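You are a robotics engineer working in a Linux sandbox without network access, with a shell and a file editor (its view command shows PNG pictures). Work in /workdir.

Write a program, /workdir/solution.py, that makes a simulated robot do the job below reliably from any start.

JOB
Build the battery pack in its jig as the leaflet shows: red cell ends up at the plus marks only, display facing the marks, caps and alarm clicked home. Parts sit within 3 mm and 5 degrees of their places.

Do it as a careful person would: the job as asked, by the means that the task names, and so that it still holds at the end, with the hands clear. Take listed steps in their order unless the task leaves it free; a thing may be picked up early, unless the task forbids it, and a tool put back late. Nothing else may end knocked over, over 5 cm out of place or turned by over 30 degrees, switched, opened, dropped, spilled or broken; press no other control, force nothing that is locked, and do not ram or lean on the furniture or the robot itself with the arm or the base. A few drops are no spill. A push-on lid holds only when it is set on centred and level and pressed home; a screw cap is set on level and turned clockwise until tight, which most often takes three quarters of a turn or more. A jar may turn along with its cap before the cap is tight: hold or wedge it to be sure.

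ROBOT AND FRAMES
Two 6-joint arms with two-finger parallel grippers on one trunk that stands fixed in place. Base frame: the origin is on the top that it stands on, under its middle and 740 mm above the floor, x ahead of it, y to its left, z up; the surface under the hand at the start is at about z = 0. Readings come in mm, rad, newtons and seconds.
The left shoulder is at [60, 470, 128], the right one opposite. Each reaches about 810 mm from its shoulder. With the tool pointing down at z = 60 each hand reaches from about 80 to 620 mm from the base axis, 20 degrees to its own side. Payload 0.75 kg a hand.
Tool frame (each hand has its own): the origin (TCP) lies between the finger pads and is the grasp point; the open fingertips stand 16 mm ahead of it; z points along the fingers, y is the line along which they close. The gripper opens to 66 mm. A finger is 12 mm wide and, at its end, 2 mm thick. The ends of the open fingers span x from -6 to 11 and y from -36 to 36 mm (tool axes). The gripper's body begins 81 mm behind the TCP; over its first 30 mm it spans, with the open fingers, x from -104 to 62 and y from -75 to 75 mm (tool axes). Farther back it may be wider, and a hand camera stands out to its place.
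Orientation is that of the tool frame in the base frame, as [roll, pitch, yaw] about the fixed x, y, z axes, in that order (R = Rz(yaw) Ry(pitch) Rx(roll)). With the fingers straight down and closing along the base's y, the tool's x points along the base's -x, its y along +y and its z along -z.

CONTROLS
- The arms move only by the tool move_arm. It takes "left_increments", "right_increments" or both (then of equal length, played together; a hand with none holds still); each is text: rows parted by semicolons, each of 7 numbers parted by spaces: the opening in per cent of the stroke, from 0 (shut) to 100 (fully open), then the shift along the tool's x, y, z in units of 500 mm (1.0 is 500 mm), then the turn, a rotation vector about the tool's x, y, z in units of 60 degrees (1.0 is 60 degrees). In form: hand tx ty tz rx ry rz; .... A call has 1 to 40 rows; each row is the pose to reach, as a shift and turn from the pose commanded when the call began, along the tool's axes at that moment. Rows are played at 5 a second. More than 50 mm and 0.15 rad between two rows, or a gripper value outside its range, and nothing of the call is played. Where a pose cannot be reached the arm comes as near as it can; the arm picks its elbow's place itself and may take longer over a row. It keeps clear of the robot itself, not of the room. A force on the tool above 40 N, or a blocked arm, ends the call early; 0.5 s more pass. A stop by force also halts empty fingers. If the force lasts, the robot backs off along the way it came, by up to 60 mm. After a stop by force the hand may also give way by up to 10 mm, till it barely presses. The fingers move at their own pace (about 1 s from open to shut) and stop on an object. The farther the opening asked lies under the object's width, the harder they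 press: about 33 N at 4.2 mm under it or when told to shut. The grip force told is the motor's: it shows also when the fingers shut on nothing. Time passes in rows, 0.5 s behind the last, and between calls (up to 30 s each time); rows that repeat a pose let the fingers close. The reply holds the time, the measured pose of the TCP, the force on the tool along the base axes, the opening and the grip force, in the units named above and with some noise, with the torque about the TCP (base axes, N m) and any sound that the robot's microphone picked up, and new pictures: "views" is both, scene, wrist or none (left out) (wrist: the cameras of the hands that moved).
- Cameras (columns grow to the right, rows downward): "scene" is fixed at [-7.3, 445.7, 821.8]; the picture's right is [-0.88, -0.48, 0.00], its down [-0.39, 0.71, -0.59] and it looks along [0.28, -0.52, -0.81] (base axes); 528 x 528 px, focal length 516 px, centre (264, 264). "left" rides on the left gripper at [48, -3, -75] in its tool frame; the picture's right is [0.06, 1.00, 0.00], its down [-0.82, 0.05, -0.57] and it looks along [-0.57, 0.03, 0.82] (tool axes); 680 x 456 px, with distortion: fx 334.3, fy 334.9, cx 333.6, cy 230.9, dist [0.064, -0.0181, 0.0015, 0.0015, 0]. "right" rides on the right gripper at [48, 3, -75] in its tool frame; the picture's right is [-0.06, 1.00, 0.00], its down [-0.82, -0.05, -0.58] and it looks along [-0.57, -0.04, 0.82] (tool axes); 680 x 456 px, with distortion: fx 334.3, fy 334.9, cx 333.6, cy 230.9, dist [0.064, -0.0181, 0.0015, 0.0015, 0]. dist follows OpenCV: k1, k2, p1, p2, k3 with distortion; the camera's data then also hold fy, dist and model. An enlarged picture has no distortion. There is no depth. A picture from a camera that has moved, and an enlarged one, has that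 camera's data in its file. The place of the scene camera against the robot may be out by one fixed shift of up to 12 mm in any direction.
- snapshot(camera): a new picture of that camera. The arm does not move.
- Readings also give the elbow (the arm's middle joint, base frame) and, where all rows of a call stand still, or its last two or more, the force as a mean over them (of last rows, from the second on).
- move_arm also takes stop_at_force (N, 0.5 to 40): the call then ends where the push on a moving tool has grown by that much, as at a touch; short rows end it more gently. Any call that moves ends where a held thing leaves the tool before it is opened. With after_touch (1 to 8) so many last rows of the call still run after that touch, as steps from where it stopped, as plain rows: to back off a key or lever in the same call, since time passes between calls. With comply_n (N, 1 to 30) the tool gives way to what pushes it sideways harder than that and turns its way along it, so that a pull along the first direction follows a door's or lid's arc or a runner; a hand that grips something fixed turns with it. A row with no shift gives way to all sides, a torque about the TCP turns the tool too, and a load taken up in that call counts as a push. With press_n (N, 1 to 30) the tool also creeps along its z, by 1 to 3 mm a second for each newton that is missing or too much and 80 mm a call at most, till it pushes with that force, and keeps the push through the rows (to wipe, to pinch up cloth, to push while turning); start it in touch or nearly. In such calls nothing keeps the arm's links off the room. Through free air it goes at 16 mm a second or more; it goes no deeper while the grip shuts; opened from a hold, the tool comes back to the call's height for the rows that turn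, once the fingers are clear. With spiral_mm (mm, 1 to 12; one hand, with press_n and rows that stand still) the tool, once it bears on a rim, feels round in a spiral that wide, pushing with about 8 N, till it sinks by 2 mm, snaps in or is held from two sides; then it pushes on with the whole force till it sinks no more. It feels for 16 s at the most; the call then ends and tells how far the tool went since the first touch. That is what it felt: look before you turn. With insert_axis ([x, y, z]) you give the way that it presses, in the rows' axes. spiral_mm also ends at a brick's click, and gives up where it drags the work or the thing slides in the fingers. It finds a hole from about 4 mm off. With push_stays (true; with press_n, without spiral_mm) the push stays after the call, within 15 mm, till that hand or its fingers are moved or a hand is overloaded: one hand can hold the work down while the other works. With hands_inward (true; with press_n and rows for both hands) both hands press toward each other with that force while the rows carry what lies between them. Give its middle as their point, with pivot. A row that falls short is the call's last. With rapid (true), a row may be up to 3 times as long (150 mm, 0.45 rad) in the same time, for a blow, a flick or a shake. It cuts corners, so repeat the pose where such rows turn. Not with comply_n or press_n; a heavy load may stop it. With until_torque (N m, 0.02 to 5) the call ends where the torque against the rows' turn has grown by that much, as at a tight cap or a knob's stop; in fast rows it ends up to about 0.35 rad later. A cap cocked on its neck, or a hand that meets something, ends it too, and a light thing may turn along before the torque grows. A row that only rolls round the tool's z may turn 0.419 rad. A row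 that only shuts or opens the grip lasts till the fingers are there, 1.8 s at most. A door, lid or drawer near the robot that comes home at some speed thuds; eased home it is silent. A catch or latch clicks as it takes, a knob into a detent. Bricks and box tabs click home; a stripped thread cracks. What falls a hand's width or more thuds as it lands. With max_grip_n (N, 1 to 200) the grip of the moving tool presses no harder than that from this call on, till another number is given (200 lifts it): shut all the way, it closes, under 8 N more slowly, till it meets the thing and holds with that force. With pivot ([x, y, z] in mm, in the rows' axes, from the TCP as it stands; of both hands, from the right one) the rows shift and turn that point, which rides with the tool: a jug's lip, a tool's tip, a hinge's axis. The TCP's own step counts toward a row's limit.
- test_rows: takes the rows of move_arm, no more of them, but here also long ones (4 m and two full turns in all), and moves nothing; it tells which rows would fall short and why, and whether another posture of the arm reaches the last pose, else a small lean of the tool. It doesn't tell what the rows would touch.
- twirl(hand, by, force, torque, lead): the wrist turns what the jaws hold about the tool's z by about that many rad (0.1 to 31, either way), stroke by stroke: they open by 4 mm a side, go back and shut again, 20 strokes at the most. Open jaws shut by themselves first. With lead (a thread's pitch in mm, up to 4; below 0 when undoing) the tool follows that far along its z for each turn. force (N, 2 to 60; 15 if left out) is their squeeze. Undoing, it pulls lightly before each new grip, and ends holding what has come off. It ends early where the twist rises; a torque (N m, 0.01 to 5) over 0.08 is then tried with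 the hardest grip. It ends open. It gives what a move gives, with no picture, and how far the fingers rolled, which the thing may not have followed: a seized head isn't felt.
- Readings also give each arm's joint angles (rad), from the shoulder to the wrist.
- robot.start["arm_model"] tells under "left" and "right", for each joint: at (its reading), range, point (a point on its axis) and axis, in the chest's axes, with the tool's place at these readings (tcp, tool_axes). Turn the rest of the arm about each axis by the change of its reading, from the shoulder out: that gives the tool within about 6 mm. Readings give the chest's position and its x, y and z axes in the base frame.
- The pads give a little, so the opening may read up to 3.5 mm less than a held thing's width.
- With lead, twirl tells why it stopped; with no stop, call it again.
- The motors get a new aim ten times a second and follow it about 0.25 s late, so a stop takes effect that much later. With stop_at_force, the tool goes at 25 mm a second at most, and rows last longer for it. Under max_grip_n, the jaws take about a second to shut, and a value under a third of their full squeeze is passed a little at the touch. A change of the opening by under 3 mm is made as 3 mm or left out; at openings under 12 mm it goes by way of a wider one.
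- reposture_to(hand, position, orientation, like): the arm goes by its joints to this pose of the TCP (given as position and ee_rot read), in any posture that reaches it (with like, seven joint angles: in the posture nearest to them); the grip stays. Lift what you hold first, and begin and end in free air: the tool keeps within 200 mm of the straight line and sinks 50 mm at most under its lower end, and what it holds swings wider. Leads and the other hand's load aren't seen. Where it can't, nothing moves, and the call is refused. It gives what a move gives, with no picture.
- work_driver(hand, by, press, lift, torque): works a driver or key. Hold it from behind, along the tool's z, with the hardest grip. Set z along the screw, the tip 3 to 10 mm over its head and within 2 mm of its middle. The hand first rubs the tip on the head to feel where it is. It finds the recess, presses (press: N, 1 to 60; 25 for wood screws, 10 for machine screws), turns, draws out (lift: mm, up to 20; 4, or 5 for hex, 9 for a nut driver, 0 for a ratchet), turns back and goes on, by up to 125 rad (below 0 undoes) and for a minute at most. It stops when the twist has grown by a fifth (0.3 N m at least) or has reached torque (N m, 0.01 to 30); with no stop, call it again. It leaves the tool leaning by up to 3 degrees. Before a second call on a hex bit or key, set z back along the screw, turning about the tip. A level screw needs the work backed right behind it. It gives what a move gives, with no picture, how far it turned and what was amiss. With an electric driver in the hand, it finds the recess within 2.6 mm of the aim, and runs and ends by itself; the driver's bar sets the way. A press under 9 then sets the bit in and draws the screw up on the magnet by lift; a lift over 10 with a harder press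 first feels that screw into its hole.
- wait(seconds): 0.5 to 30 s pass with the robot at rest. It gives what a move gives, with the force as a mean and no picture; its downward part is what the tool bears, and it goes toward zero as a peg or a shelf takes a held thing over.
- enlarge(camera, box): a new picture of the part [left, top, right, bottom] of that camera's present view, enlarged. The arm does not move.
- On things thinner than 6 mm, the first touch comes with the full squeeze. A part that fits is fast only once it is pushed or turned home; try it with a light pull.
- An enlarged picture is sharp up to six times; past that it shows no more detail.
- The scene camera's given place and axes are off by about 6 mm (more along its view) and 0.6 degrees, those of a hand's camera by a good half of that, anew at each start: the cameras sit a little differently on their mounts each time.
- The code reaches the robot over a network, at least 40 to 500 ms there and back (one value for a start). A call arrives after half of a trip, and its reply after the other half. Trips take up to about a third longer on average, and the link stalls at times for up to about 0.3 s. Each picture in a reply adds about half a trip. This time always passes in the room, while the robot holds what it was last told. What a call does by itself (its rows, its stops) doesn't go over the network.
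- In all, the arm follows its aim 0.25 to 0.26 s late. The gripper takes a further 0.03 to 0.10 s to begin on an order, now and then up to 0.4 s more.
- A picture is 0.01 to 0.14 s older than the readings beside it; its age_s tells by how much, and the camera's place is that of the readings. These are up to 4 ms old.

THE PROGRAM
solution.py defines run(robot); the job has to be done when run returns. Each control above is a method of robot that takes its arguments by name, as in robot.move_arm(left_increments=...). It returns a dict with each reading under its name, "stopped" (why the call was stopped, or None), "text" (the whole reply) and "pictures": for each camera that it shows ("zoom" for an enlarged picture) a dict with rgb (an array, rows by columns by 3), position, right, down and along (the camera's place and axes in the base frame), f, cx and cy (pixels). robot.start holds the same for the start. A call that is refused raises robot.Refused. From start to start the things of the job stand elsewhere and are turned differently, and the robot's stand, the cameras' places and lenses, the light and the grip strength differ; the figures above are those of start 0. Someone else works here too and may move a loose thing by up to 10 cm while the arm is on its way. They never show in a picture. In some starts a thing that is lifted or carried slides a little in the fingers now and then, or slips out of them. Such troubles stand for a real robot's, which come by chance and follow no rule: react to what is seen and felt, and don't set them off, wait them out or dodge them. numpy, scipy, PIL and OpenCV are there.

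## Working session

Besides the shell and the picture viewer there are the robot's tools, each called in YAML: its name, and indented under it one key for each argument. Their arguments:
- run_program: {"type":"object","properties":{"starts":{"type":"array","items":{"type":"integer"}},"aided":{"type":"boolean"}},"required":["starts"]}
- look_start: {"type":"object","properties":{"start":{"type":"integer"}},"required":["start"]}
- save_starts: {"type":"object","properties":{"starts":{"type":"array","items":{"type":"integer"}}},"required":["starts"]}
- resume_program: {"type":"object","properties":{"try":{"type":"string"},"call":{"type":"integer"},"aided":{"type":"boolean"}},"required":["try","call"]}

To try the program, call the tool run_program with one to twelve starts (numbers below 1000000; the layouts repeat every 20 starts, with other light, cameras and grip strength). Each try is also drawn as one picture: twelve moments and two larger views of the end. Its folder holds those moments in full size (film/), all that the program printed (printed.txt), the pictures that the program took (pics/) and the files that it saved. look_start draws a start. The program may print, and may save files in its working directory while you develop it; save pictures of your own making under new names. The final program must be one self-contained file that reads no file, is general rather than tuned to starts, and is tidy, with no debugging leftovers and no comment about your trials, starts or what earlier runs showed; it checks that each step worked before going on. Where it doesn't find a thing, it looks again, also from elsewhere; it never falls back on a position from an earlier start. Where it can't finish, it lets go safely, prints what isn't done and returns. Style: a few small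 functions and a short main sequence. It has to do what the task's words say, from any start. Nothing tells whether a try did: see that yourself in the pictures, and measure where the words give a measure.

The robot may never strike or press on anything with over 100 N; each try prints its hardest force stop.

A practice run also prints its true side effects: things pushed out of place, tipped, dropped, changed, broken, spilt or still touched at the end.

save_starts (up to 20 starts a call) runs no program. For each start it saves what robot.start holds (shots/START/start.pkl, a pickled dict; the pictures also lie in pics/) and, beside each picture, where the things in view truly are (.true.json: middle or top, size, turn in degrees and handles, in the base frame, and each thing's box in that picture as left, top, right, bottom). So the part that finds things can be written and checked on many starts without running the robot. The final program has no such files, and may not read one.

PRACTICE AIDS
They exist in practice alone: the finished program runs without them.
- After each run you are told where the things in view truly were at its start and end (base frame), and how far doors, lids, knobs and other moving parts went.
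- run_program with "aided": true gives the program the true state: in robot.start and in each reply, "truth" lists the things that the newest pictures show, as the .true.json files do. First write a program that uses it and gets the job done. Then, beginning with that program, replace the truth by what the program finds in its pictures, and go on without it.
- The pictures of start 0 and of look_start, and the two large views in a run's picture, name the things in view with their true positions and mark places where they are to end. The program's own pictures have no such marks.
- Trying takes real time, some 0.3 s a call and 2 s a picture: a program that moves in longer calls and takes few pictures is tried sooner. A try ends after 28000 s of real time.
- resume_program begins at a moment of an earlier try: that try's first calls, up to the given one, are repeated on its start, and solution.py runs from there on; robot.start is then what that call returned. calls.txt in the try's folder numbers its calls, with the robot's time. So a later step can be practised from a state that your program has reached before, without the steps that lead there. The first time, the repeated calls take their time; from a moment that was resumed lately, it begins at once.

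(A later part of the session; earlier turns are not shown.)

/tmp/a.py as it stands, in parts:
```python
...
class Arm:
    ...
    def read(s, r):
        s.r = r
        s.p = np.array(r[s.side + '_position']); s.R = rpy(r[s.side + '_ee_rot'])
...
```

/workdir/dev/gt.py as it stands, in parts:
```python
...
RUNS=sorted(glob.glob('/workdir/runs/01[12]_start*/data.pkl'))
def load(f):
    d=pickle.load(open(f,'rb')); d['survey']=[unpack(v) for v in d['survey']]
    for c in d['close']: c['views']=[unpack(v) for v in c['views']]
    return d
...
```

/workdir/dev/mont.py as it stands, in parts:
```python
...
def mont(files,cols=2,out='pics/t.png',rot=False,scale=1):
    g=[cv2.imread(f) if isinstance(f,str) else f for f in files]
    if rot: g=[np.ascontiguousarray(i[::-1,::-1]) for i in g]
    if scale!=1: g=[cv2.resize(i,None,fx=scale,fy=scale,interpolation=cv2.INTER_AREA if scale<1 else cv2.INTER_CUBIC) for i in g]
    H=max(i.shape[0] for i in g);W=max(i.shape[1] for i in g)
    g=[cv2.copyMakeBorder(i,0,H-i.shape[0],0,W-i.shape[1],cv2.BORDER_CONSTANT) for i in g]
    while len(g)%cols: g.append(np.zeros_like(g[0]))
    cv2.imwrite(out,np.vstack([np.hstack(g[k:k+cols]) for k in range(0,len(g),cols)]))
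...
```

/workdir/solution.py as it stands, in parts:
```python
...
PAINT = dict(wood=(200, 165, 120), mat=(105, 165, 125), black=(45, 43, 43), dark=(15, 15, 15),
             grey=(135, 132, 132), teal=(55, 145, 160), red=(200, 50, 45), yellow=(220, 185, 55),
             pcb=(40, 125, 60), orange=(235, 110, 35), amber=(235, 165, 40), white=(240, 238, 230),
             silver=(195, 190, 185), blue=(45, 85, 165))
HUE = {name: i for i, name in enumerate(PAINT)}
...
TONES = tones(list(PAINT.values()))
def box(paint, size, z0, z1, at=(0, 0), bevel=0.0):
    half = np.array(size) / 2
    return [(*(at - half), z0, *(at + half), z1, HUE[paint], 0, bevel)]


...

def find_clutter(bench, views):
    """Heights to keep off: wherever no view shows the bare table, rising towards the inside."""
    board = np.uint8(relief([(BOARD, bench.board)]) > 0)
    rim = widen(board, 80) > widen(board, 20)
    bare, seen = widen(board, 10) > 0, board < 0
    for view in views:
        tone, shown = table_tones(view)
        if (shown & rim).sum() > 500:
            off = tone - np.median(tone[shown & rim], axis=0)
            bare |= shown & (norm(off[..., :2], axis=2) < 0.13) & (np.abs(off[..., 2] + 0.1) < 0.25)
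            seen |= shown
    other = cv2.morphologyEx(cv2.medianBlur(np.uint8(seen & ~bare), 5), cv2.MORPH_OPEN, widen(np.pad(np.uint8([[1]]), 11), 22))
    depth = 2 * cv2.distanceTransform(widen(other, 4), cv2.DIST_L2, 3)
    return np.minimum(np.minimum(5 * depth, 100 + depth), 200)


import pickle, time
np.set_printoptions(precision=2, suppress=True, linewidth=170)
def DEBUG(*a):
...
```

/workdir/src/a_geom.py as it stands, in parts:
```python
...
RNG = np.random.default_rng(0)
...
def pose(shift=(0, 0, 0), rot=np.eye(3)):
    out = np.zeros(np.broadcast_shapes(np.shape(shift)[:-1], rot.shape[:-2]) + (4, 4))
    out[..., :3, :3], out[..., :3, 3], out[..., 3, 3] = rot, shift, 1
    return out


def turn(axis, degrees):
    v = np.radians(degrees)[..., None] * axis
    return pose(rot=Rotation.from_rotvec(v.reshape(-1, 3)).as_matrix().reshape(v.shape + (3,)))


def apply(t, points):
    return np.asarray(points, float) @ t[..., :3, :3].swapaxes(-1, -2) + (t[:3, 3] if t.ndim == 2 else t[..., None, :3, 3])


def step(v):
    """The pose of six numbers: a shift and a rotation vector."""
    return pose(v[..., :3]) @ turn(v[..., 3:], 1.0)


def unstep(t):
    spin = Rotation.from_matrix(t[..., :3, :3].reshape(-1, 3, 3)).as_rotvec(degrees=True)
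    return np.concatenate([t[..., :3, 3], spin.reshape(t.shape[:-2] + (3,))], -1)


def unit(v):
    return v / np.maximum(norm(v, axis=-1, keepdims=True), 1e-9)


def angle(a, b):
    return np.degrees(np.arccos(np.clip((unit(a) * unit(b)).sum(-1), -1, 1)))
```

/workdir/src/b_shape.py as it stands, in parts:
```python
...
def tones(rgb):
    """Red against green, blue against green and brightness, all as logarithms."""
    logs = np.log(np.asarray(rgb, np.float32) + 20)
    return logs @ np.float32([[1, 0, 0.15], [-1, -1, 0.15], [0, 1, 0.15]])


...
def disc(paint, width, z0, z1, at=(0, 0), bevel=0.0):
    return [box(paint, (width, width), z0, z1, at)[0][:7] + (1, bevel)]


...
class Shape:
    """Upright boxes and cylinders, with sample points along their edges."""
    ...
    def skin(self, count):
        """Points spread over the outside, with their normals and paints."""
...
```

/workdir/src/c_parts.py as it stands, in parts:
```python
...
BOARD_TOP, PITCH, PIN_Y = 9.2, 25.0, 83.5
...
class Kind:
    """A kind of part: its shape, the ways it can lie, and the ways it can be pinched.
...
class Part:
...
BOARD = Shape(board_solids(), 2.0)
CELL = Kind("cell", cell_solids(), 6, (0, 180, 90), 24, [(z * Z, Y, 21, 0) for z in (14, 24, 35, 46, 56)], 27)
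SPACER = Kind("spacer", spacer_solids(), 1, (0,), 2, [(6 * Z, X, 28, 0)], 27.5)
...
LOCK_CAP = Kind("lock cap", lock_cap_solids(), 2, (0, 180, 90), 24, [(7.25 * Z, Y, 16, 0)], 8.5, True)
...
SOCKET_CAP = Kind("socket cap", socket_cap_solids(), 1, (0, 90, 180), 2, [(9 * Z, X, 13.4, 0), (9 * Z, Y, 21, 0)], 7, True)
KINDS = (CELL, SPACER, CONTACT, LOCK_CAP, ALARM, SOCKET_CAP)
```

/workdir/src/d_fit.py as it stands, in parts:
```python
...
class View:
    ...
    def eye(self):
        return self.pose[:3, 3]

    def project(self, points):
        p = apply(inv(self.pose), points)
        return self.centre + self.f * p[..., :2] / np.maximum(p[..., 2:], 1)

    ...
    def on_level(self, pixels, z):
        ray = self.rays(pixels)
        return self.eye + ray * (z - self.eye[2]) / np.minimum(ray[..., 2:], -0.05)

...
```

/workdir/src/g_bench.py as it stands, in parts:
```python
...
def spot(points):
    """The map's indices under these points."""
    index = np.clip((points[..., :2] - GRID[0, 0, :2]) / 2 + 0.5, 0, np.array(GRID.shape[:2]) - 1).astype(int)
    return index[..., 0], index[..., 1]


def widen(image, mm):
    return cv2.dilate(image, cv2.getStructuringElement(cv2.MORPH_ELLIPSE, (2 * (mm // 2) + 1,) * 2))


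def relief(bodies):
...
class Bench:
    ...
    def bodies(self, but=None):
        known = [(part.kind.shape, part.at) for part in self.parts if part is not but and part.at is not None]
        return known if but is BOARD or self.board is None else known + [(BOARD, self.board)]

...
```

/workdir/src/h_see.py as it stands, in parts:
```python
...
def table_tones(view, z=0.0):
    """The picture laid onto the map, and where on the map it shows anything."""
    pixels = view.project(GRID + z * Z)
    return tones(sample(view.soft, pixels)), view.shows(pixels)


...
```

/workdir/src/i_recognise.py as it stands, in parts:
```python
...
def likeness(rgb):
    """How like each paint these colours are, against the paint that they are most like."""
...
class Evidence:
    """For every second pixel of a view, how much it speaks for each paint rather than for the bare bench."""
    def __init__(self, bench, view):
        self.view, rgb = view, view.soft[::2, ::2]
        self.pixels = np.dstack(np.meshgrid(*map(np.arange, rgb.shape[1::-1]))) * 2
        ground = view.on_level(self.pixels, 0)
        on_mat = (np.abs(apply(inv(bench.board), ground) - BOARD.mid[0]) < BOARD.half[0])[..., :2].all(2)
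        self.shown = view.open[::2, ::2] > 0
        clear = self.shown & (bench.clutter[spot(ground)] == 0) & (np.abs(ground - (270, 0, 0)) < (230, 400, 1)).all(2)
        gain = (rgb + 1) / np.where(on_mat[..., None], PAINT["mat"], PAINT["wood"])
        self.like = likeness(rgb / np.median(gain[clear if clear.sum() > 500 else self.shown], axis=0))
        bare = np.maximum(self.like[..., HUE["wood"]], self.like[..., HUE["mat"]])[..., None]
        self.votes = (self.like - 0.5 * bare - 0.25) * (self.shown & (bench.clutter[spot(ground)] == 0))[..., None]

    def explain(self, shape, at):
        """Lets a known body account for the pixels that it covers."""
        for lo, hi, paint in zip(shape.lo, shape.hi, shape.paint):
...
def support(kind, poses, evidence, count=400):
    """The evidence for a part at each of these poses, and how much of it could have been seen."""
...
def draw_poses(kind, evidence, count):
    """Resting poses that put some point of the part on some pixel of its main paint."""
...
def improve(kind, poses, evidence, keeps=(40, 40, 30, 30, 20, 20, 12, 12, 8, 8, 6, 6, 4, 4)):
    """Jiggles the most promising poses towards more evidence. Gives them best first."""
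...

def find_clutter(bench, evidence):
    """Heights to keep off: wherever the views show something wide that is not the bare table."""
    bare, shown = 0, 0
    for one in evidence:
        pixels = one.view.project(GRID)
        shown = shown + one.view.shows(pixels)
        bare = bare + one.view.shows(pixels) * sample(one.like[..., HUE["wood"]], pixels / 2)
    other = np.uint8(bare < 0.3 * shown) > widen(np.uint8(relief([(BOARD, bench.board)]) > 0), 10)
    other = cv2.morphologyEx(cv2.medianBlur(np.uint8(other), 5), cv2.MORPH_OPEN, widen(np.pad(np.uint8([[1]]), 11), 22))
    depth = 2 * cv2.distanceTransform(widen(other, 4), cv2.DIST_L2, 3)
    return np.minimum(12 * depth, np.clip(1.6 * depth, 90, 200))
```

View /workdir/pics/t.png

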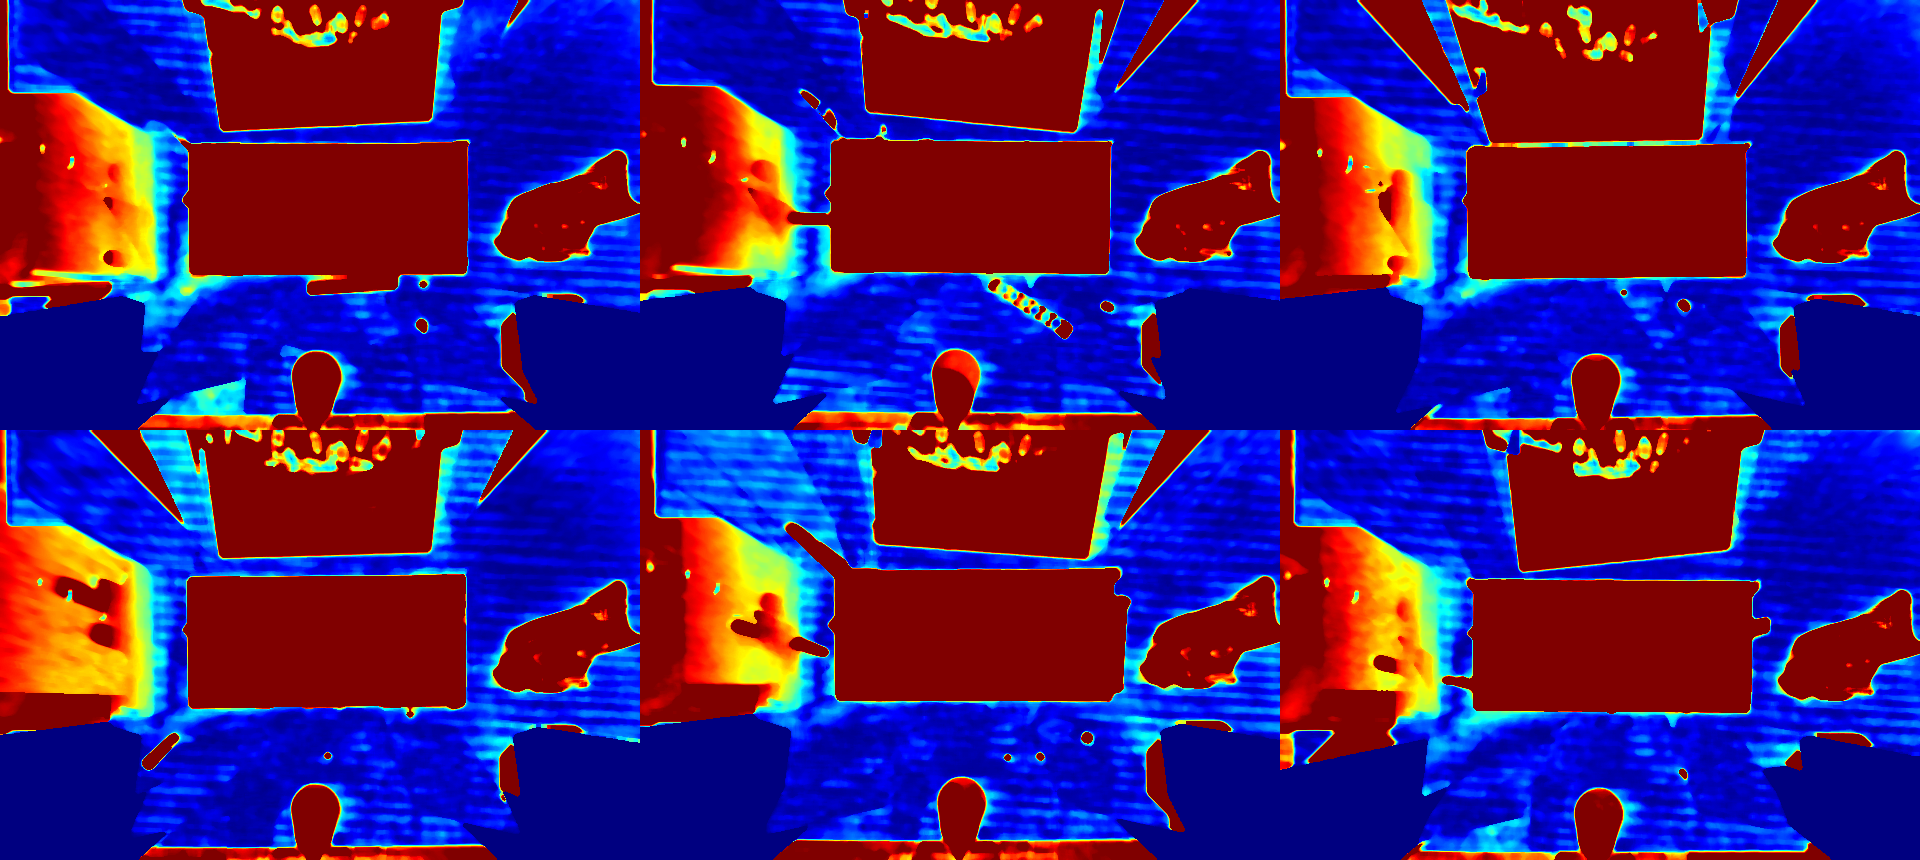

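```bash
cd /workdir && python - <<'E'
s=open('src/i_recognise.py').read()
s=s[:s.index('def find_clutter')]
s+='''def recognise(bench, kind, evidence):
    """The best supported pose of one more part of this kind, or None."""
    for _ in range(4):
        at = improve(kind, draw_poses(kind, evidence, 5000), evidence)[0]
        total, seen = np.ravel(support(kind, at[None], evidence))
        middle = apply(at, kind.middle)
        DEBUG(kind.name, middle, 'total %.2f quality %.2f' % (total, total / (seen + 0.05)))
        for one in evidence:
            one.explain(kind.shape, at)
        if total > 0.2 * (seen + 0.05) and -5 < middle[2] < 75 and bench.clutter[spot(middle)] < 50:
            return at


def take_stock(bench, views):
    """Finds the clutter and all the parts that are not yet built in."""
    bench.parts = [part for part in bench.parts if part.seat is not None]
    bench.clutter = find_clutter(bench, views)
    evidence = [Evidence(bench, view) for view in views]
    for kind in KINDS:
        for _ in range(kind.count - sum(part.kind is kind for part in bench.parts)):
            at = recognise(bench, kind, evidence)
            if at is not None:
                bench.parts.append(Part(kind, at))
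'''
s=s.replace('''        self.like = likeness(rgb / np.median(gain[clear if clear.sum() > 500 else self.shown], axis=0))
        bare = np.maximum(self.like[..., HUE["wood"]], self.like[..., HUE["mat"]])[..., None]
        self.votes = (self.like - 0.5 * bare - 0.25) * (self.shown & (bench.clutter[spot(ground)] == 0))[..., None]
''','''        like = likeness(rgb / np.median(gain[clear if clear.sum() > 500 else self.shown], axis=0))
        bare = np.maximum(like[..., HUE["wood"]], like[..., HUE["mat"]])[..., None]
        self.votes = (like - 0.5 * bare - 0.25) * (self.shown & (bench.clutter[spot(ground)] == 0))[..., None]
        for shape, at in bench.bodies():
            self.explain(shape, at)
''')
open('src/i_recognise.py','w').write(s)
s=open('src/h_see.py').read()
s+='''

def find_clutter(bench, views):
    """Heights to keep off: the robot's stand, and wherever the views show something wide instead of bare table."""
    board = widen(np.uint8(relief([(BOARD, bench.board)]) > 0), 10)
    bare, seen = 0, 0
    for view in views:
        tone, shown = table_tones(view)
        wood = shown & (widen(board, 90) > board) & (norm(tone[..., :2] - TONES[HUE["wood"], :2], axis=2) < 0.15)
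        if wood.sum() > 500:
            red, blue, bright = np.moveaxis(tone - np.median(tone[wood], axis=0), 2, 0)
            off = np.abs(red - blue) + 0.5 * np.abs(red + blue) + 0.4 * np.maximum(-bright - 0.05, 0)
            bare, seen = bare + (shown & (off < 0.1)), seen + shown
    other = cv2.medianBlur(np.uint8((bare < 0.3 * seen) > board), 7)
    other = cv2.morphologyEx(other, cv2.MORPH_OPEN, widen(np.pad(np.uint8([[1]]), 11), 22))
    depth = 2 * cv2.distanceTransform(widen(other, 4), cv2.DIST_L2, 3)
    return np.maximum(np.minimum(12 * depth, np.clip(1.6 * depth, 90, 150)), relief([(STAND, np.eye(4))]))
'''
open('src/h_see.py','w').write(s)
s=open('src/c_parts.py').read()
s=s.replace('''CELL = Kind(''','''STAND = Shape(disc("grey", 96, 0, 90) + disc("grey", 64, 90, 450, (-10, 0)), 20)
CELL = Kind(''')
open('src/c_parts.py','w').write(s)
E
cat > dev/rec.py <<'E'
__name__='x'
exec(open('/workdir/dev/gt.py').read())
G=pickle.load(open('dev/gt.pkl','rb'))
class B(Bench):
    def __init__(s,d): s.board,s.parts,s.clutter=d['board'],[],relief([])
log=[]
def DEBUG(*a): log.append(a)
for f in [RUNS[int(a)] for a in sys.argv[1:]] or RUNS:
    d=load(f); b=B(d); t0=time.time(); log.clear()
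    take_stock(b,d['survey']); print(f[14:25],'%.1fs'%(time.time()-t0),len(b.parts),len(log),' '.join(l[2].split()[-1] for l in log))
    for n,at,sh,t in G[f]:
        ps=[p for p in b.parts if p.kind.name==n]
        if not ps: print('   MISSING',n); continue
        k=ps[0].kind; p=min(ps,key=lambda p:norm(p.middle-apply(at,k.middle)))
        e=unstep(pose(-k.middle)@inv(at)@p.at@k.twins@pose(k.middle)); e=e[norm(e[:,3:],axis=1).argmin()]
        if norm(e[:3])>4 or norm(e[3:])>10: print('   ',n,t['centre'],t['tilt'],e)
    pickle.dump([(p.kind.name,p.at) for p in b.parts],open(f[:-8]+'found.pkl','wb'))
E
export OMP_NUM_THREADS=1 OPENBLAS_NUM_THREADS=1; (python dev/rec.py 0 1 2 3 4 5 > /tmp/a.txt &  python dev/rec.py 6 7 8 9 10 > /tmp/b.txt; wait); cat /tmp/a.txt /tmp/b.txt
```

```text
011_start2/ 10.0s 12 15 0.59 0.60 0.55 0.50 0.38 0.54 0.69 0.19 0.21 0.19 0.23 0.56 0.64 0.45 0.64
    cell [325.0, 207.0, 44.0] 180 [-2.56  1.01  5.02  2.21  1.88 -5.88]
    contact board [177.0, -72.0, 12.0] 15 [-443.38 -749.17 -126.51   26.02    2.91 -102.11]
    lock cap [280.0, -173.0, 16.0] 0 [ -0.42  -1.66  -1.93 -94.   148.99   0.1 ]
    lock cap [182.0, -213.0, 8.0] 88 [ -0.05   0.73  -0.01 -91.69   4.57   1.39]
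    socket cap [102.0, -209.0, 7.0] 90 [  -4.     -0.12    2.93 -178.16   11.45    2.16]
    alarm [314.0, -191.0, 16.0] 90 [-0.48  1.18  2.07  7.37  1.43  9.83]
011_start4/ 7.9s 12 12 0.54 0.56 0.52 0.55 0.44 0.46 0.56 0.33 0.57 0.32 0.57 0.63
    cell [302.0, 286.0, 10.0] 90 [-6.7   2.14  5.2  18.73 82.7  -3.09]
    cell [265.0, 162.0, 44.0] 180 [-0.1   0.12 -5.34  0.61  0.75  6.52]
    cell [325.0, 207.0, 44.0] 180 [-13.32   4.7   29.7    4.01   5.06   3.37]
    lock cap [244.0, -82.0, 16.0] 0 [   0.13   -0.33   -1.63 -155.77   61.43   -0.76]
    lock cap [252.0, -151.0, 16.0] 0 [-0.97  0.3  -0.84 -8.84 -2.1   6.41]
    socket cap [137.0, -298.0, 7.0] 90 [  -0.96   -0.07    1.01 -179.07    3.8     0.64]
    alarm [285.0, -215.0, 25.0] 0 [-210.62 -176.05  -19.92  -69.66  -74.31  -60.11]
012_start10 8.5s 12 12 0.59 0.58 0.61 0.51 0.49 0.38 0.68 0.31 0.49 0.29 0.36 0.66
    cell [265.0, 162.0, 44.0] 180 [-0.09  0.06 -4.08  0.66  0.7  -1.47]
    cell [325.0, 207.0, 44.0] 180 [-8.21  3.06 13.72  2.05  3.05 -0.41]
    lock cap [171.0, -58.0, 7.0] 180 [  -1.26   -0.66    0.78 -175.16  -36.86   -0.02]
    lock cap [210.0, -140.0, 16.0] 0 [  -1.13   -0.66   -2.06 -154.57  -89.53   -0.13]
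    socket cap [145.0, -177.0, 7.0] 90 [ -1.38   0.13  -1.62   5.85 174.87   5.38]
012_start13 8.9s 12 12 0.59 0.57 0.59 0.50 0.50 0.28 0.70 0.38 0.49 0.65 0.49 0.67
    cell [143.0, 281.0, 35.0] 0 [-6.09 -0.27 -4.72 -0.78  2.35 -3.82]
    cell [325.0, 117.0, 44.0] 0 [-0.32  0.65 -4.26 -0.2   2.24  3.51]
    spacer [374.0, -195.0, 26.0] 5 [ 2.35 -1.93 -4.45  0.1   2.72  0.24]
    contact board [423.0, -137.0, 27.0] 0 [ 1.47 -0.83 -5.99  0.51  1.87 -0.41]
    lock cap [105.0, -25.0, 7.0] 0 [ -2.11  -0.7   -2.12 106.39 144.13   0.01]
012_start21 8.6s 12 12 0.57 0.55 0.48 0.48 0.52 0.28 0.68 0.36 0.49 0.53 0.47 0.65
    cell [298.0, 274.0, 35.0] 0 [ 9.49  7.16 14.08 -3.84 10.33 -6.88]
    cell [325.0, 207.0, 44.0] 180 [-3.51  1.34  9.58  1.81  6.21  6.08]
    lock cap [91.0, -157.0, 7.0] 0 [   2.36   -0.26    0.53   71.86 -156.53   -0.65]
    socket cap [128.0, -249.0, 7.0] 90 [  -3.15   -0.79    0.64   -3.42 -174.14   -0.73]
    alarm [265.0, -183.0, 16.0] 90 [ 1.12  3.68 -0.48  7.84  6.83  7.12]
012_start3/ 7.8s 12 12 0.57 0.58 0.55 0.51 0.54 0.46 0.64 0.26 0.59 0.56 0.52 0.68
    spacer [347.0, -228.0, 21.0] 20 [ -1.51  -0.84  -1.09  -2.93 -22.44   0.18]
    alarm [310.0, -197.0, 16.0] 90 [  1.87  -0.38   7.87 178.75  -8.02   4.33]
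012_start32 10.0s 12 15 0.54 0.56 0.53 0.45 0.50 0.07 0.26 0.66 0.36 0.46 0.58 0.33 0.21 0.45 0.62
    cell [153.0, 154.0, 35.0] 0 [-116.66  -13.32   14.28   81.16  160.48   -0.01]
    cell [265.0, 67.0, 44.0] 180 [ 1.14  1.13 -3.99 -0.42  2.09  7.15]
    cell [393.0, 99.0, 44.0] 0 [-0.29  1.88 -3.85  0.79  0.52 -1.35]
    cell [325.0, 157.0, 44.0] 180 [-4.27  2.6  18.48  4.04 10.12 -1.94]
    lock cap [209.0, -152.0, 16.0] 0 [-22.46 -76.53 -10.39  -8.93  -2.14  -2.19]
    lock cap [163.0, -216.0, 7.0] 0 [-0.22 -0.62 -1.12 -9.69 -1.63 -7.18]
    socket cap [113.0, -210.0, 7.0] 90 [   0.81   -2.29    0.16 -178.72   -4.14    1.36]
    alarm [315.0, -199.0, 16.0] 90 [  11.71  598.35 -131.35  114.83  -32.91 -108.38]
012_start39 8.3s 12 13 0.58 0.53 0.57 0.48 0.55 0.13 0.32 0.63 0.26 0.52 0.63 0.48 0.64
    cell [204.0, 280.0, 35.0] 0 [ 115.61   63.44   13.49   47.43 -172.63    0.06]
    lock cap [265.0, -229.0, 16.0] 0 [  -1.65   -0.47   -1.16 -172.46  -16.94   -0.1 ]
    socket cap [147.0, -283.0, 7.0] 90 [  2.73   0.82  -0.94  -2.86 176.1   -1.08]
    alarm [307.0, -228.0, 16.0] 90 [  0.39  -0.57   1.12  15.98   0.17 -13.74]
012_start47 8.8s 12 13 0.54 0.61 0.60 0.53 0.56 0.46 0.32 0.69 0.36 0.61 0.65 0.41 0.67
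    contact board [423.0, -137.0, 27.0] 0 [ 2.17 -0.98 -7.07  3.01  0.35  2.23]
    alarm [274.0, -181.0, 16.0] 90 [ -3.81  -2.47   0.55   3.46  -7.84 -10.96]
    lock cap [42.0, -67.0, 7.0] 0 [  3.49   2.15  -2.28 -10.7  172.01  -0.56]
    lock cap [65.0, -196.0, 7.0] 0 [-3.47 -3.93  0.55  4.37  0.85  5.91]
012_start54 8.4s 12 12 0.59 0.57 0.60 0.50 0.55 0.30 0.63 0.40 0.61 0.62 0.57 0.66
    cell [162.0, 154.0, 35.0] 0 [-101.9   -11.91    9.24  141.61  109.07    0.01]
    cell [325.0, 207.0, 44.0] 180 [-9.38  4.85 22.52  0.4   4.86 -0.14]
    spacer [186.0, -30.0, 15.0] 10 [5.07 3.32 1.73 0.31 1.25 2.4 ]
    lock cap [100.0, -67.0, 7.0] 0 [ -1.39  -0.77  -1.63  78.68 160.04  -0.16]
    lock cap [13.0, -104.0, 7.0] 0 [   1.53    3.98   -0.42  -83.01 -154.13    0.06]
    socket cap [192.0, -257.0, 12.0] 90 [-3.83  0.9  -0.92  7.26  3.66 -8.47]
    alarm [285.0, -215.0, 25.0] 0 [-210.16 -172.05  -18.12  -68.38  -72.45  -60.25]
012_start69 9.9s 12 14 0.57 0.58 0.58 0.53 0.57 0.06 0.18 0.30 0.54 0.37 0.48 0.49 0.40 0.64
    cell [134.0, 56.0, 35.0] 0 [  32.7  -141.74    9.94  153.48  -93.82   -0.  ]
    spacer [132.0, -145.0, 8.0] 0 [ 1.55 -1.26 -0.9  -1.76 12.53 -0.68]
    contact board [385.0, -24.0, 23.0] 3 [ 0.56  0.7  -4.82  1.08  5.23 -0.28]
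    lock cap [252.0, -182.0, 16.0] 0 [  -0.41    0.2    -3.71  -82.82 -157.36    0.  ]
    lock cap [257.0, -229.0, 16.0] 0 [  -0.67    0.13   -4.88  124.23 -128.06   -0.08]
    socket cap [33.0, -264.0, 7.0] 90 [  -3.08    3.65   -1.33 -167.47   -6.23   -3.25]
    alarm [316.0, -247.0, 16.0] 90 [ -5.25  -2.68  -1.91   0.45   2.21 -13.01]
```

```bash
cd /workdir && cat > dev/rec2.py <<'E'
__name__='x'
exec(open('/workdir/dev/gt.py').read())
class B(Bench):
    def __init__(s,d): s.board,s.parts,s.clutter=d['board'],[],relief([])
d=load(RUNS[int(sys.argv[1])]); b=B(d); b.clutter=find_clutter(b,d['survey']); ims=[]
cols=np.array(list(PAINT.values()))
for v in d['survey']:
    e=Evidence(b,v); k=e.votes.argmax(2); im=cols[k]*(e.votes.max(2)>0.1)[...,None]+(e.votes.max(2)<=0.1)[...,None]*np.array([255,0,255])*0.4
    ims.append(np.hstack([v.rgb[::2,::2,::-1],np.uint8(im)[...,::-1]]))
mont(ims,cols=3,scale=0.95)
E
python dev/rec2.py 10
```

```text
(no output)
```

View /workdir/pics/t.png

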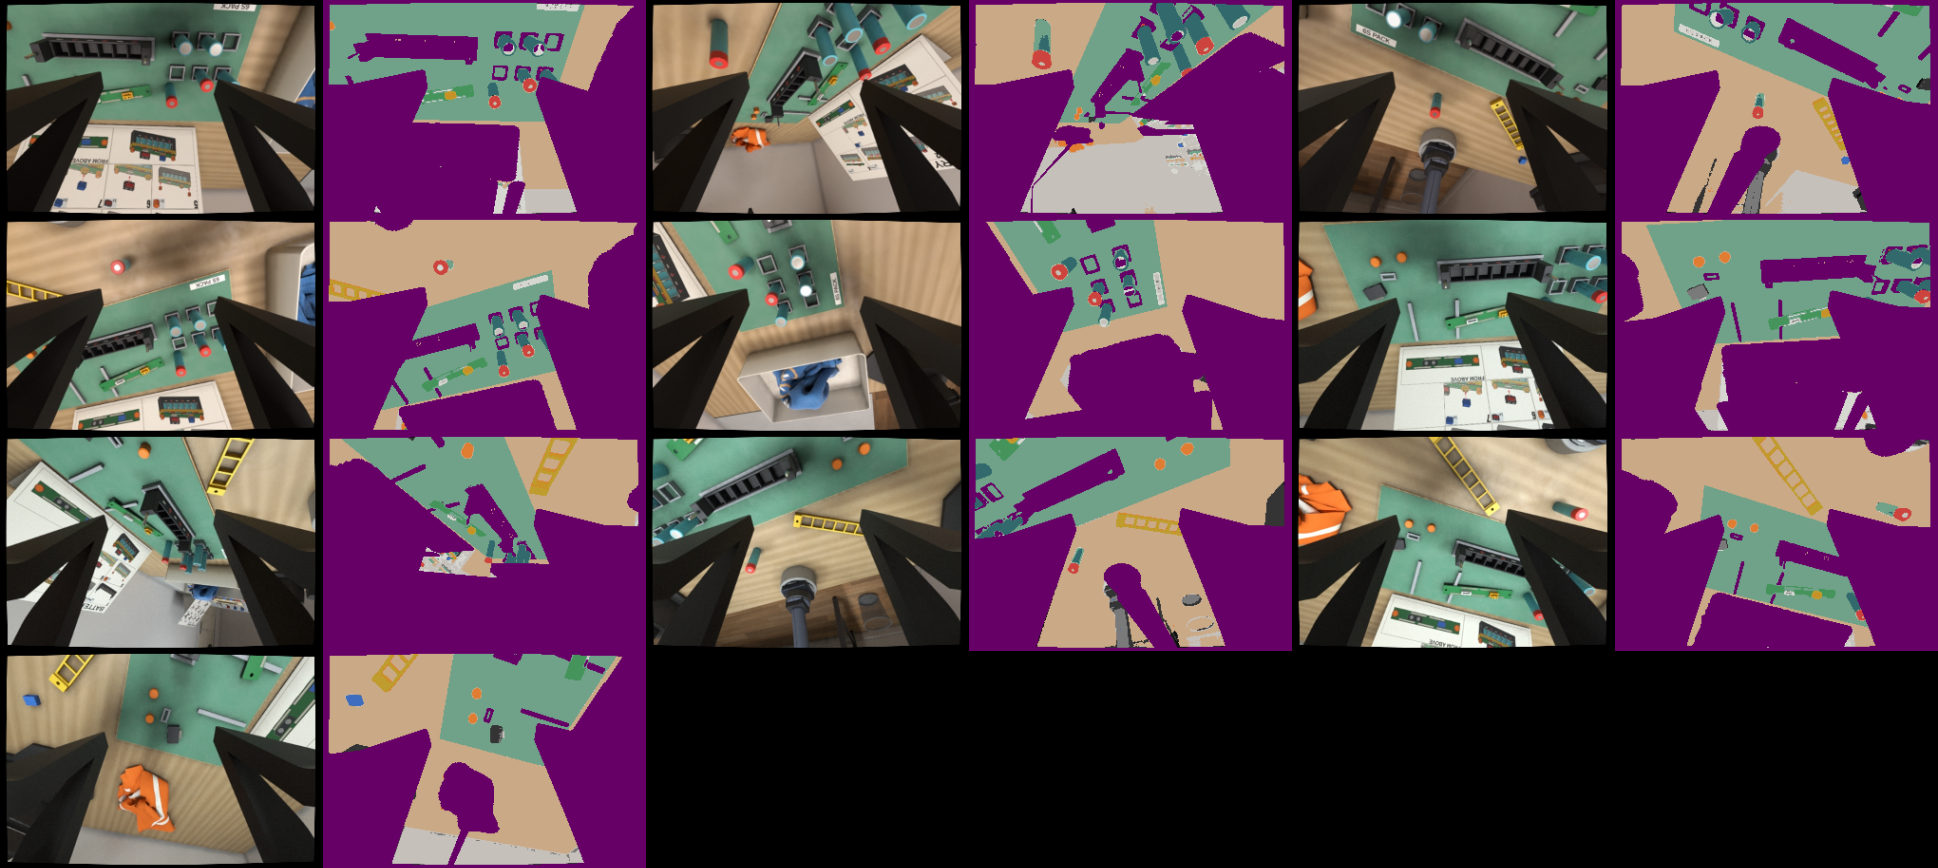

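```bash
cd /workdir && cat > src/i_recognise.py <<'E'


# ---------------------------------------------------------------- recognising the parts

def likelihoods(rgb):
    """How likely these colours are under each paint, which shade and glare make paler or stronger."""
    strength, out = norm(TONES[:, :2], axis=1), unit(TONES[:, :2] + 1e-4)
    off = tones(rgb)[..., None, :] - TONES
    miss = np.stack([(off[..., :2] * out).sum(-1), (off[..., :2] * out[:, ::-1] * (1, -1)).sum(-1), off[..., 2]], -1)
    spread = np.c_[0.04 + 0.22 * strength, 0.04 + 0.07 * strength, 0.18 + 0 * strength]
    return np.float32((1 + ((miss / spread) ** 2).sum(-1) / 6) ** -4 / spread.prod(1))


class Evidence:
    """For every second pixel of a view, how much it speaks for each paint rather than for the bare bench."""

    def __init__(self, bench, view):
        self.view, rgb = view, view.soft[::2, ::2]
        self.pixels = np.dstack(np.meshgrid(*map(np.arange, rgb.shape[1::-1]))) * 2
        ground = view.on_level(self.pixels, BOARD_TOP)
        inside = (BOARD.half[0] - np.abs(apply(inv(bench.board), ground) - BOARD.mid[0]))[..., :2].min(2)
        clear = (view.open[::2, ::2] > 0) & (bench.clutter[spot(ground)] == 0) & (inside > -230)
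        gain = (rgb + 1) / np.where(inside[..., None] > 0, PAINT["mat"], PAINT["wood"])
        like = likelihoods(rgb / (np.median(gain[clear], axis=0) if clear.sum() > 500 else 1))
        bare = like[..., HUE["wood"]] * (inside < 6) + like[..., HUE["mat"]] * (inside > -6) + 3
        self.votes = clear[..., None] * (like - bare[..., None]) / (like + bare[..., None])
        for shape, at in bench.bodies():
            self.explain(shape, at)

    def explain(self, shape, at):
        """Lets a known body account for the pixels that it covers."""
        for lo, hi, paint in zip(shape.lo, shape.hi, shape.paint):
            corners = apply(at, np.array(np.meshgrid(*zip(lo, hi))).reshape(3, -1).T)
            if paint != HUE["mat"] and apply(inv(self.view.pose), corners)[:, 2].min() > 20:
                outline = cv2.convexHull(np.int32(np.rint(self.view.project(corners) / 2)))
                covered = widen(cv2.fillConvexPoly(np.zeros(self.votes.shape[:2], np.uint8), outline, 1), 2) > 0
                alike = norm(TONES[:, :2] - TONES[paint, :2], axis=1) < 0.25
                self.votes[covered] = np.maximum(self.votes[covered], 0) * ~alike


def support(kind, poses, evidence, count=400):
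    """The evidence for a part at each of these poses, and how much of it could have been seen."""
    points, normals, paints = (column[:count] for column in kind.skin)
    points, normals = apply(poses, points), normals @ poses[:, :3, :3].swapaxes(1, 2)
    total, seen = 0, 0
    for one in evidence:
        to_eye = one.view.eye - points[:, 0]
        facing = np.maximum(normals @ (350 * to_eye / (to_eye ** 2).sum(1, keepdims=True))[..., None], 0)[..., 0]
        column, row = np.clip(one.view.project(points) / 2 + 0.5, 0, one.pixels[-1, -1] / 2).astype(int).transpose(2, 0, 1)
        votes = one.votes[row, column, paints]
        total, seen = total + (facing * votes).mean(1), seen + (facing * (votes != 0)).mean(1)
    return total, seen


def draw_poses(kind, evidence, floor, count):
    """Resting poses that put some point of the part on some pixel of its main paint."""
    points, _, paints = kind.skin
    main = np.bincount(paints).argmax()
    poses = turn(Z, RNG.uniform(0, 360, count)) @ RNG.choice(kind.rests, count)
    point = apply(poses, RNG.choice(points[paints == main], count)[:, None])[:, 0]
    for one, k in zip(evidence, np.array_split(np.arange(count), len(evidence))):
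        weight = cv2.erode(np.maximum(one.votes[..., main], 0), np.ones((2, 2))).ravel() ** 2 + 1e-9
        pixels = RNG.choice(one.pixels.reshape(-1, 2), len(k), p=weight / weight.sum())
        level = floor[spot(one.view.on_level(pixels, point[k, 2:]))][:, None] + RNG.exponential(3, (len(k), 1))
        poses[k, :3, 3] += one.view.on_level(pixels, point[k, 2:] + level) - point[k]
    return poses


def improve(kind, poses, evidence, floor, keeps=(40, 40, 30, 30, 20, 20, 12, 12, 8, 8, 6, 6, 4, 4)):
    """Jiggles the most promising poses towards more evidence and a likely way to lie. Gives the best."""
    size = kind.shape.bounds[1] - kind.shape.bounds[0]
    sigma = np.r_[2 + size / 8, 200 / np.maximum(size[[1, 2, 1]], size[[2, 0, 0]]) + 3]
    score = support(kind, poses, evidence, 60)[0]
    for keep, scale in zip(keeps, np.geomspace(1, 0.15, len(keeps))):
        jiggle = RNG.normal(size=(keep, 30, 6)) * sigma * scale * (RNG.random((keep, 30, 6)) < 0.5)
        jiggle[:, 0] = 0
        tries = poses[np.argsort(-score)[:keep], None] @ pose(kind.middle) @ step(jiggle) @ pose(-kind.middle)
        tilt = angle(tries[..., None, 2, :3], kind.rests[:, 2, :3]).min(-1)
        points = apply(tries, kind.skin[0][:80])
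        gap = (points[..., 2] - floor[spot(points)]).min(-1)
        scores = support(kind, tries.reshape(-1, 4, 4), evidence, int(60 / scale))[0].reshape(keep, -1)
        scores -= np.abs(scores) * ((tilt / 80) ** 2 + (gap / 20) ** 2)
        poses, score = tries[np.arange(keep), scores.argmax(1)], scores.max(1)
    return poses[score.argmax()]


def recognise(bench, kind, evidence):
    """The best supported pose of one more part of this kind, or None."""
    floor = cv2.erode(relief([(BOARD, bench.board)]), np.ones((3, 3)))
    for _ in range(4):
        at = improve(kind, draw_poses(kind, evidence, floor, 5000), evidence, floor)
        total, seen = np.ravel(support(kind, at[None], evidence))
        DEBUG(kind.name, apply(at, kind.middle), 'total %.2f quality %.2f' % (total, total / (seen + 0.05)))
        for one in evidence:
            one.explain(kind.shape, at)
        if total > 0.3 * (seen + 0.05):
            return at


def take_stock(bench, views):
    """Finds the clutter and all the parts that are not yet built in."""
    bench.parts = [part for part in bench.parts if part.seat is not None]
    bench.clutter = find_clutter(bench, views)
    evidence = [Evidence(bench, view) for view in views]
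    for kind in KINDS:
        for _ in range(kind.count - sum(part.kind is kind for part in bench.parts)):
            at = recognise(bench, kind, evidence)
            if at is not None:
                bench.parts.append(Part(kind, at))
E
python - <<'E'
s=open('/workdir/src/c_parts.py').read()
s=s.replace('''STAND = Shape(disc("grey", 96, 0, 90) + disc("grey", 64, 90, 450, (-10, 0)), 20)''','''STAND = Shape(disc("grey", 96, 0, 90) + disc("grey", 64, 90, 450, (-10, 0))
              + box("black", (320, 220), 0, 30, (10, 470)) + box("black", (320, 220), 0, 30, (10, -470)), 20)''')
open('/workdir/src/c_parts.py','w').write(s)
s=open('/workdir/dev/rec.py').read()
s=s.replace("if norm(e[:3])>4 or norm(e[3:])>10:","if k in (LOCK_CAP,SOCKET_CAP): e[3:]*=abs(p.at[2,2]**2-at[2,2]**2)>0.3 or (abs(at[2,2])<0.5 and abs(at[:3,2]@p.at[:3,2])<0.94)\n        if norm(e[:3])>5 or norm(e[3:])>12:")
open('/workdir/dev/rec.py','w').write(s)
E
export OMP_NUM_THREADS=1 OPENBLAS_NUM_THREADS=1; (python dev/rec.py 0 1 2 3 4 5 > /tmp/a.txt &  python dev/rec.py 6 7 8 9 10 > /tmp/b.txt; wait); cat /tmp/a.txt /tmp/b.txt
```

```text
011_start2/ 9.5s 12 12 0.71 0.70 0.66 0.61 0.39 0.70 0.82 0.47 0.87 0.76 0.69 0.78
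    lock cap [182.0, -213.0, 8.0] 88 [ -0.16   0.7   -0.35 -96.94   4.53   3.78]
011_start4/ 10.0s 12 12 0.65 0.64 0.67 0.55 0.69 0.72 0.50 0.33 0.83 0.74 0.40 0.80
    cell [302.0, 286.0, 10.0] 90 [ 25.02  -4.15 -16.75  12.93  84.43  -2.59]
    alarm [285.0, -215.0, 25.0] 0 [ -1.01  -2.34   2.15   0.92 178.05  -8.34]
012_start10 11.0s 11 15 0.70 0.69 0.70 0.62 0.68 0.42 0.74 0.28 0.07 0.00 0.02 0.78 0.44 0.77 0.80
   MISSING contact board
    lock cap [171.0, -58.0, 7.0] 180 [83.25 31.3  -9.03 -0.   -0.    0.  ]
012_start13 9.8s 12 12 0.67 0.68 0.69 0.59 0.69 0.51 0.82 0.39 0.53 0.77 0.74 0.84
    contact board [423.0, -137.0, 27.0] 0 [ 2.94 -1.45 -6.18  1.02  6.45  1.3 ]
    lock cap [187.0, -189.0, 8.0] 87 [  0.3   -1.35   0.69   4.49 -90.72   1.03]
012_start21 9.3s 12 12 0.65 0.63 0.58 0.65 0.67 0.54 0.84 0.38 0.45 0.55 0.74 0.79
    cell [298.0, 274.0, 35.0] 0 [  0.39   4.17   3.04 -11.37  -1.22   2.84]
012_start3/ 10.8s 11 15 0.68 0.69 0.67 0.64 0.70 0.61 0.69 0.21 0.04 0.06 0.01 0.75 0.58 0.64 0.88
    spacer [347.0, -228.0, 21.0] 20 [ -0.94  -0.39  -1.62  -2.53 -23.6   -0.3 ]
   MISSING contact board
012_start32 9.6s 12 12 0.60 0.64 0.63 0.56 0.49 0.68 0.60 0.41 0.39 0.42 0.66 0.71
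012_start39 11.5s 11 15 0.68 0.61 0.68 0.60 0.58 0.68 0.64 0.25 0.25 0.04 0.00 0.85 0.67 0.77 0.81
   MISSING contact board
    alarm [307.0, -228.0, 16.0] 90 [ 1.29 -0.28  1.79 30.37  6.52 -7.36]
012_start47 8.9s 12 12 0.72 0.60 0.72 0.69 0.73 0.56 0.79 0.36 0.74 0.78 0.69 0.85
    contact board [423.0, -137.0, 27.0] 0 [ 1.31 -0.81 -5.82  2.59  4.64  2.2 ]
    alarm [274.0, -181.0, 16.0] 90 [  1.08  -0.45  -1.18   2.07  10.59 -12.69]
    lock cap [42.0, -67.0, 7.0] 0 [ 4.2   2.53 -1.05 -0.    0.    0.  ]
012_start54 9.6s 12 12 0.70 0.66 0.68 0.64 0.71 0.46 0.73 0.45 0.71 0.76 0.41 0.84
    spacer [186.0, -30.0, 15.0] 10 [ 4.67  3.8  -0.25 -1.65  1.3   2.35]
    socket cap [192.0, -257.0, 12.0] 90 [-4.99  0.66 -0.04  0.    0.   -0.  ]
012_start69 9.8s 12 12 0.66 0.68 0.69 0.65 0.49 0.72 0.63 0.35 0.79 0.80 0.66 0.75
```

```bash
cd /workdir && python - <<'E'
s=open('/workdir/src/i_recognise.py').read()
s=s.replace('''    spread = np.c_[0.04 + 0.22 * strength, 0.04 + 0.07 * strength, 0.18 + 0 * strength]
''','''    spread = np.c_[0.04 + 0.25 * strength, 0.04 + 0.07 * strength, 0.18 + 0 * strength]
    spread[[HUE["wood"], HUE["mat"]], :2] = 0.06, 0.04
''')
open('/workdir/src/i_recognise.py','w').write(s)
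E
cat > dev/rec2.py <<'E'
__name__='x'
exec(open('/workdir/dev/gt.py').read())
class B(Bench):
    def __init__(s,d): s.board,s.parts,s.clutter=d['board'],[],relief([])
ims=[]
for a in sys.argv[1:]:
    r,paint,x,y,z,h=a.split(','); h=int(h)
    d=load(RUNS[int(r)]); b=B(d); b.clutter=find_clutter(b,d['survey']); row=[];row2=[]
    for v in d['survey']:
        e=Evidence(b,v); p=v.project(apply(d['W'],np.float32([x,y,z])))
        im=cv2.resize(np.uint8(e.votes[...,HUE[paint]]*127+128),None,fx=2,fy=2,interpolation=cv2.INTER_NEAREST)
        cr=lambda i: cv2.resize(cv2.getRectSubPix(i,(2*h,2*h),tuple(map(float,p))),(180,180))
        row.append(cr(v.rgb)[:,:,::-1]); row2.append(np.dstack([cr(im)]*3))
    ims+=row+row2
mont(ims,cols=10)
E
python dev/rec2.py 2,orange,171,-58,7,30 2,pcb,347,-71,26,100 1,teal,302,286,10,50 5,pcb,380,-43,24,100
```

```text
(no output)
```

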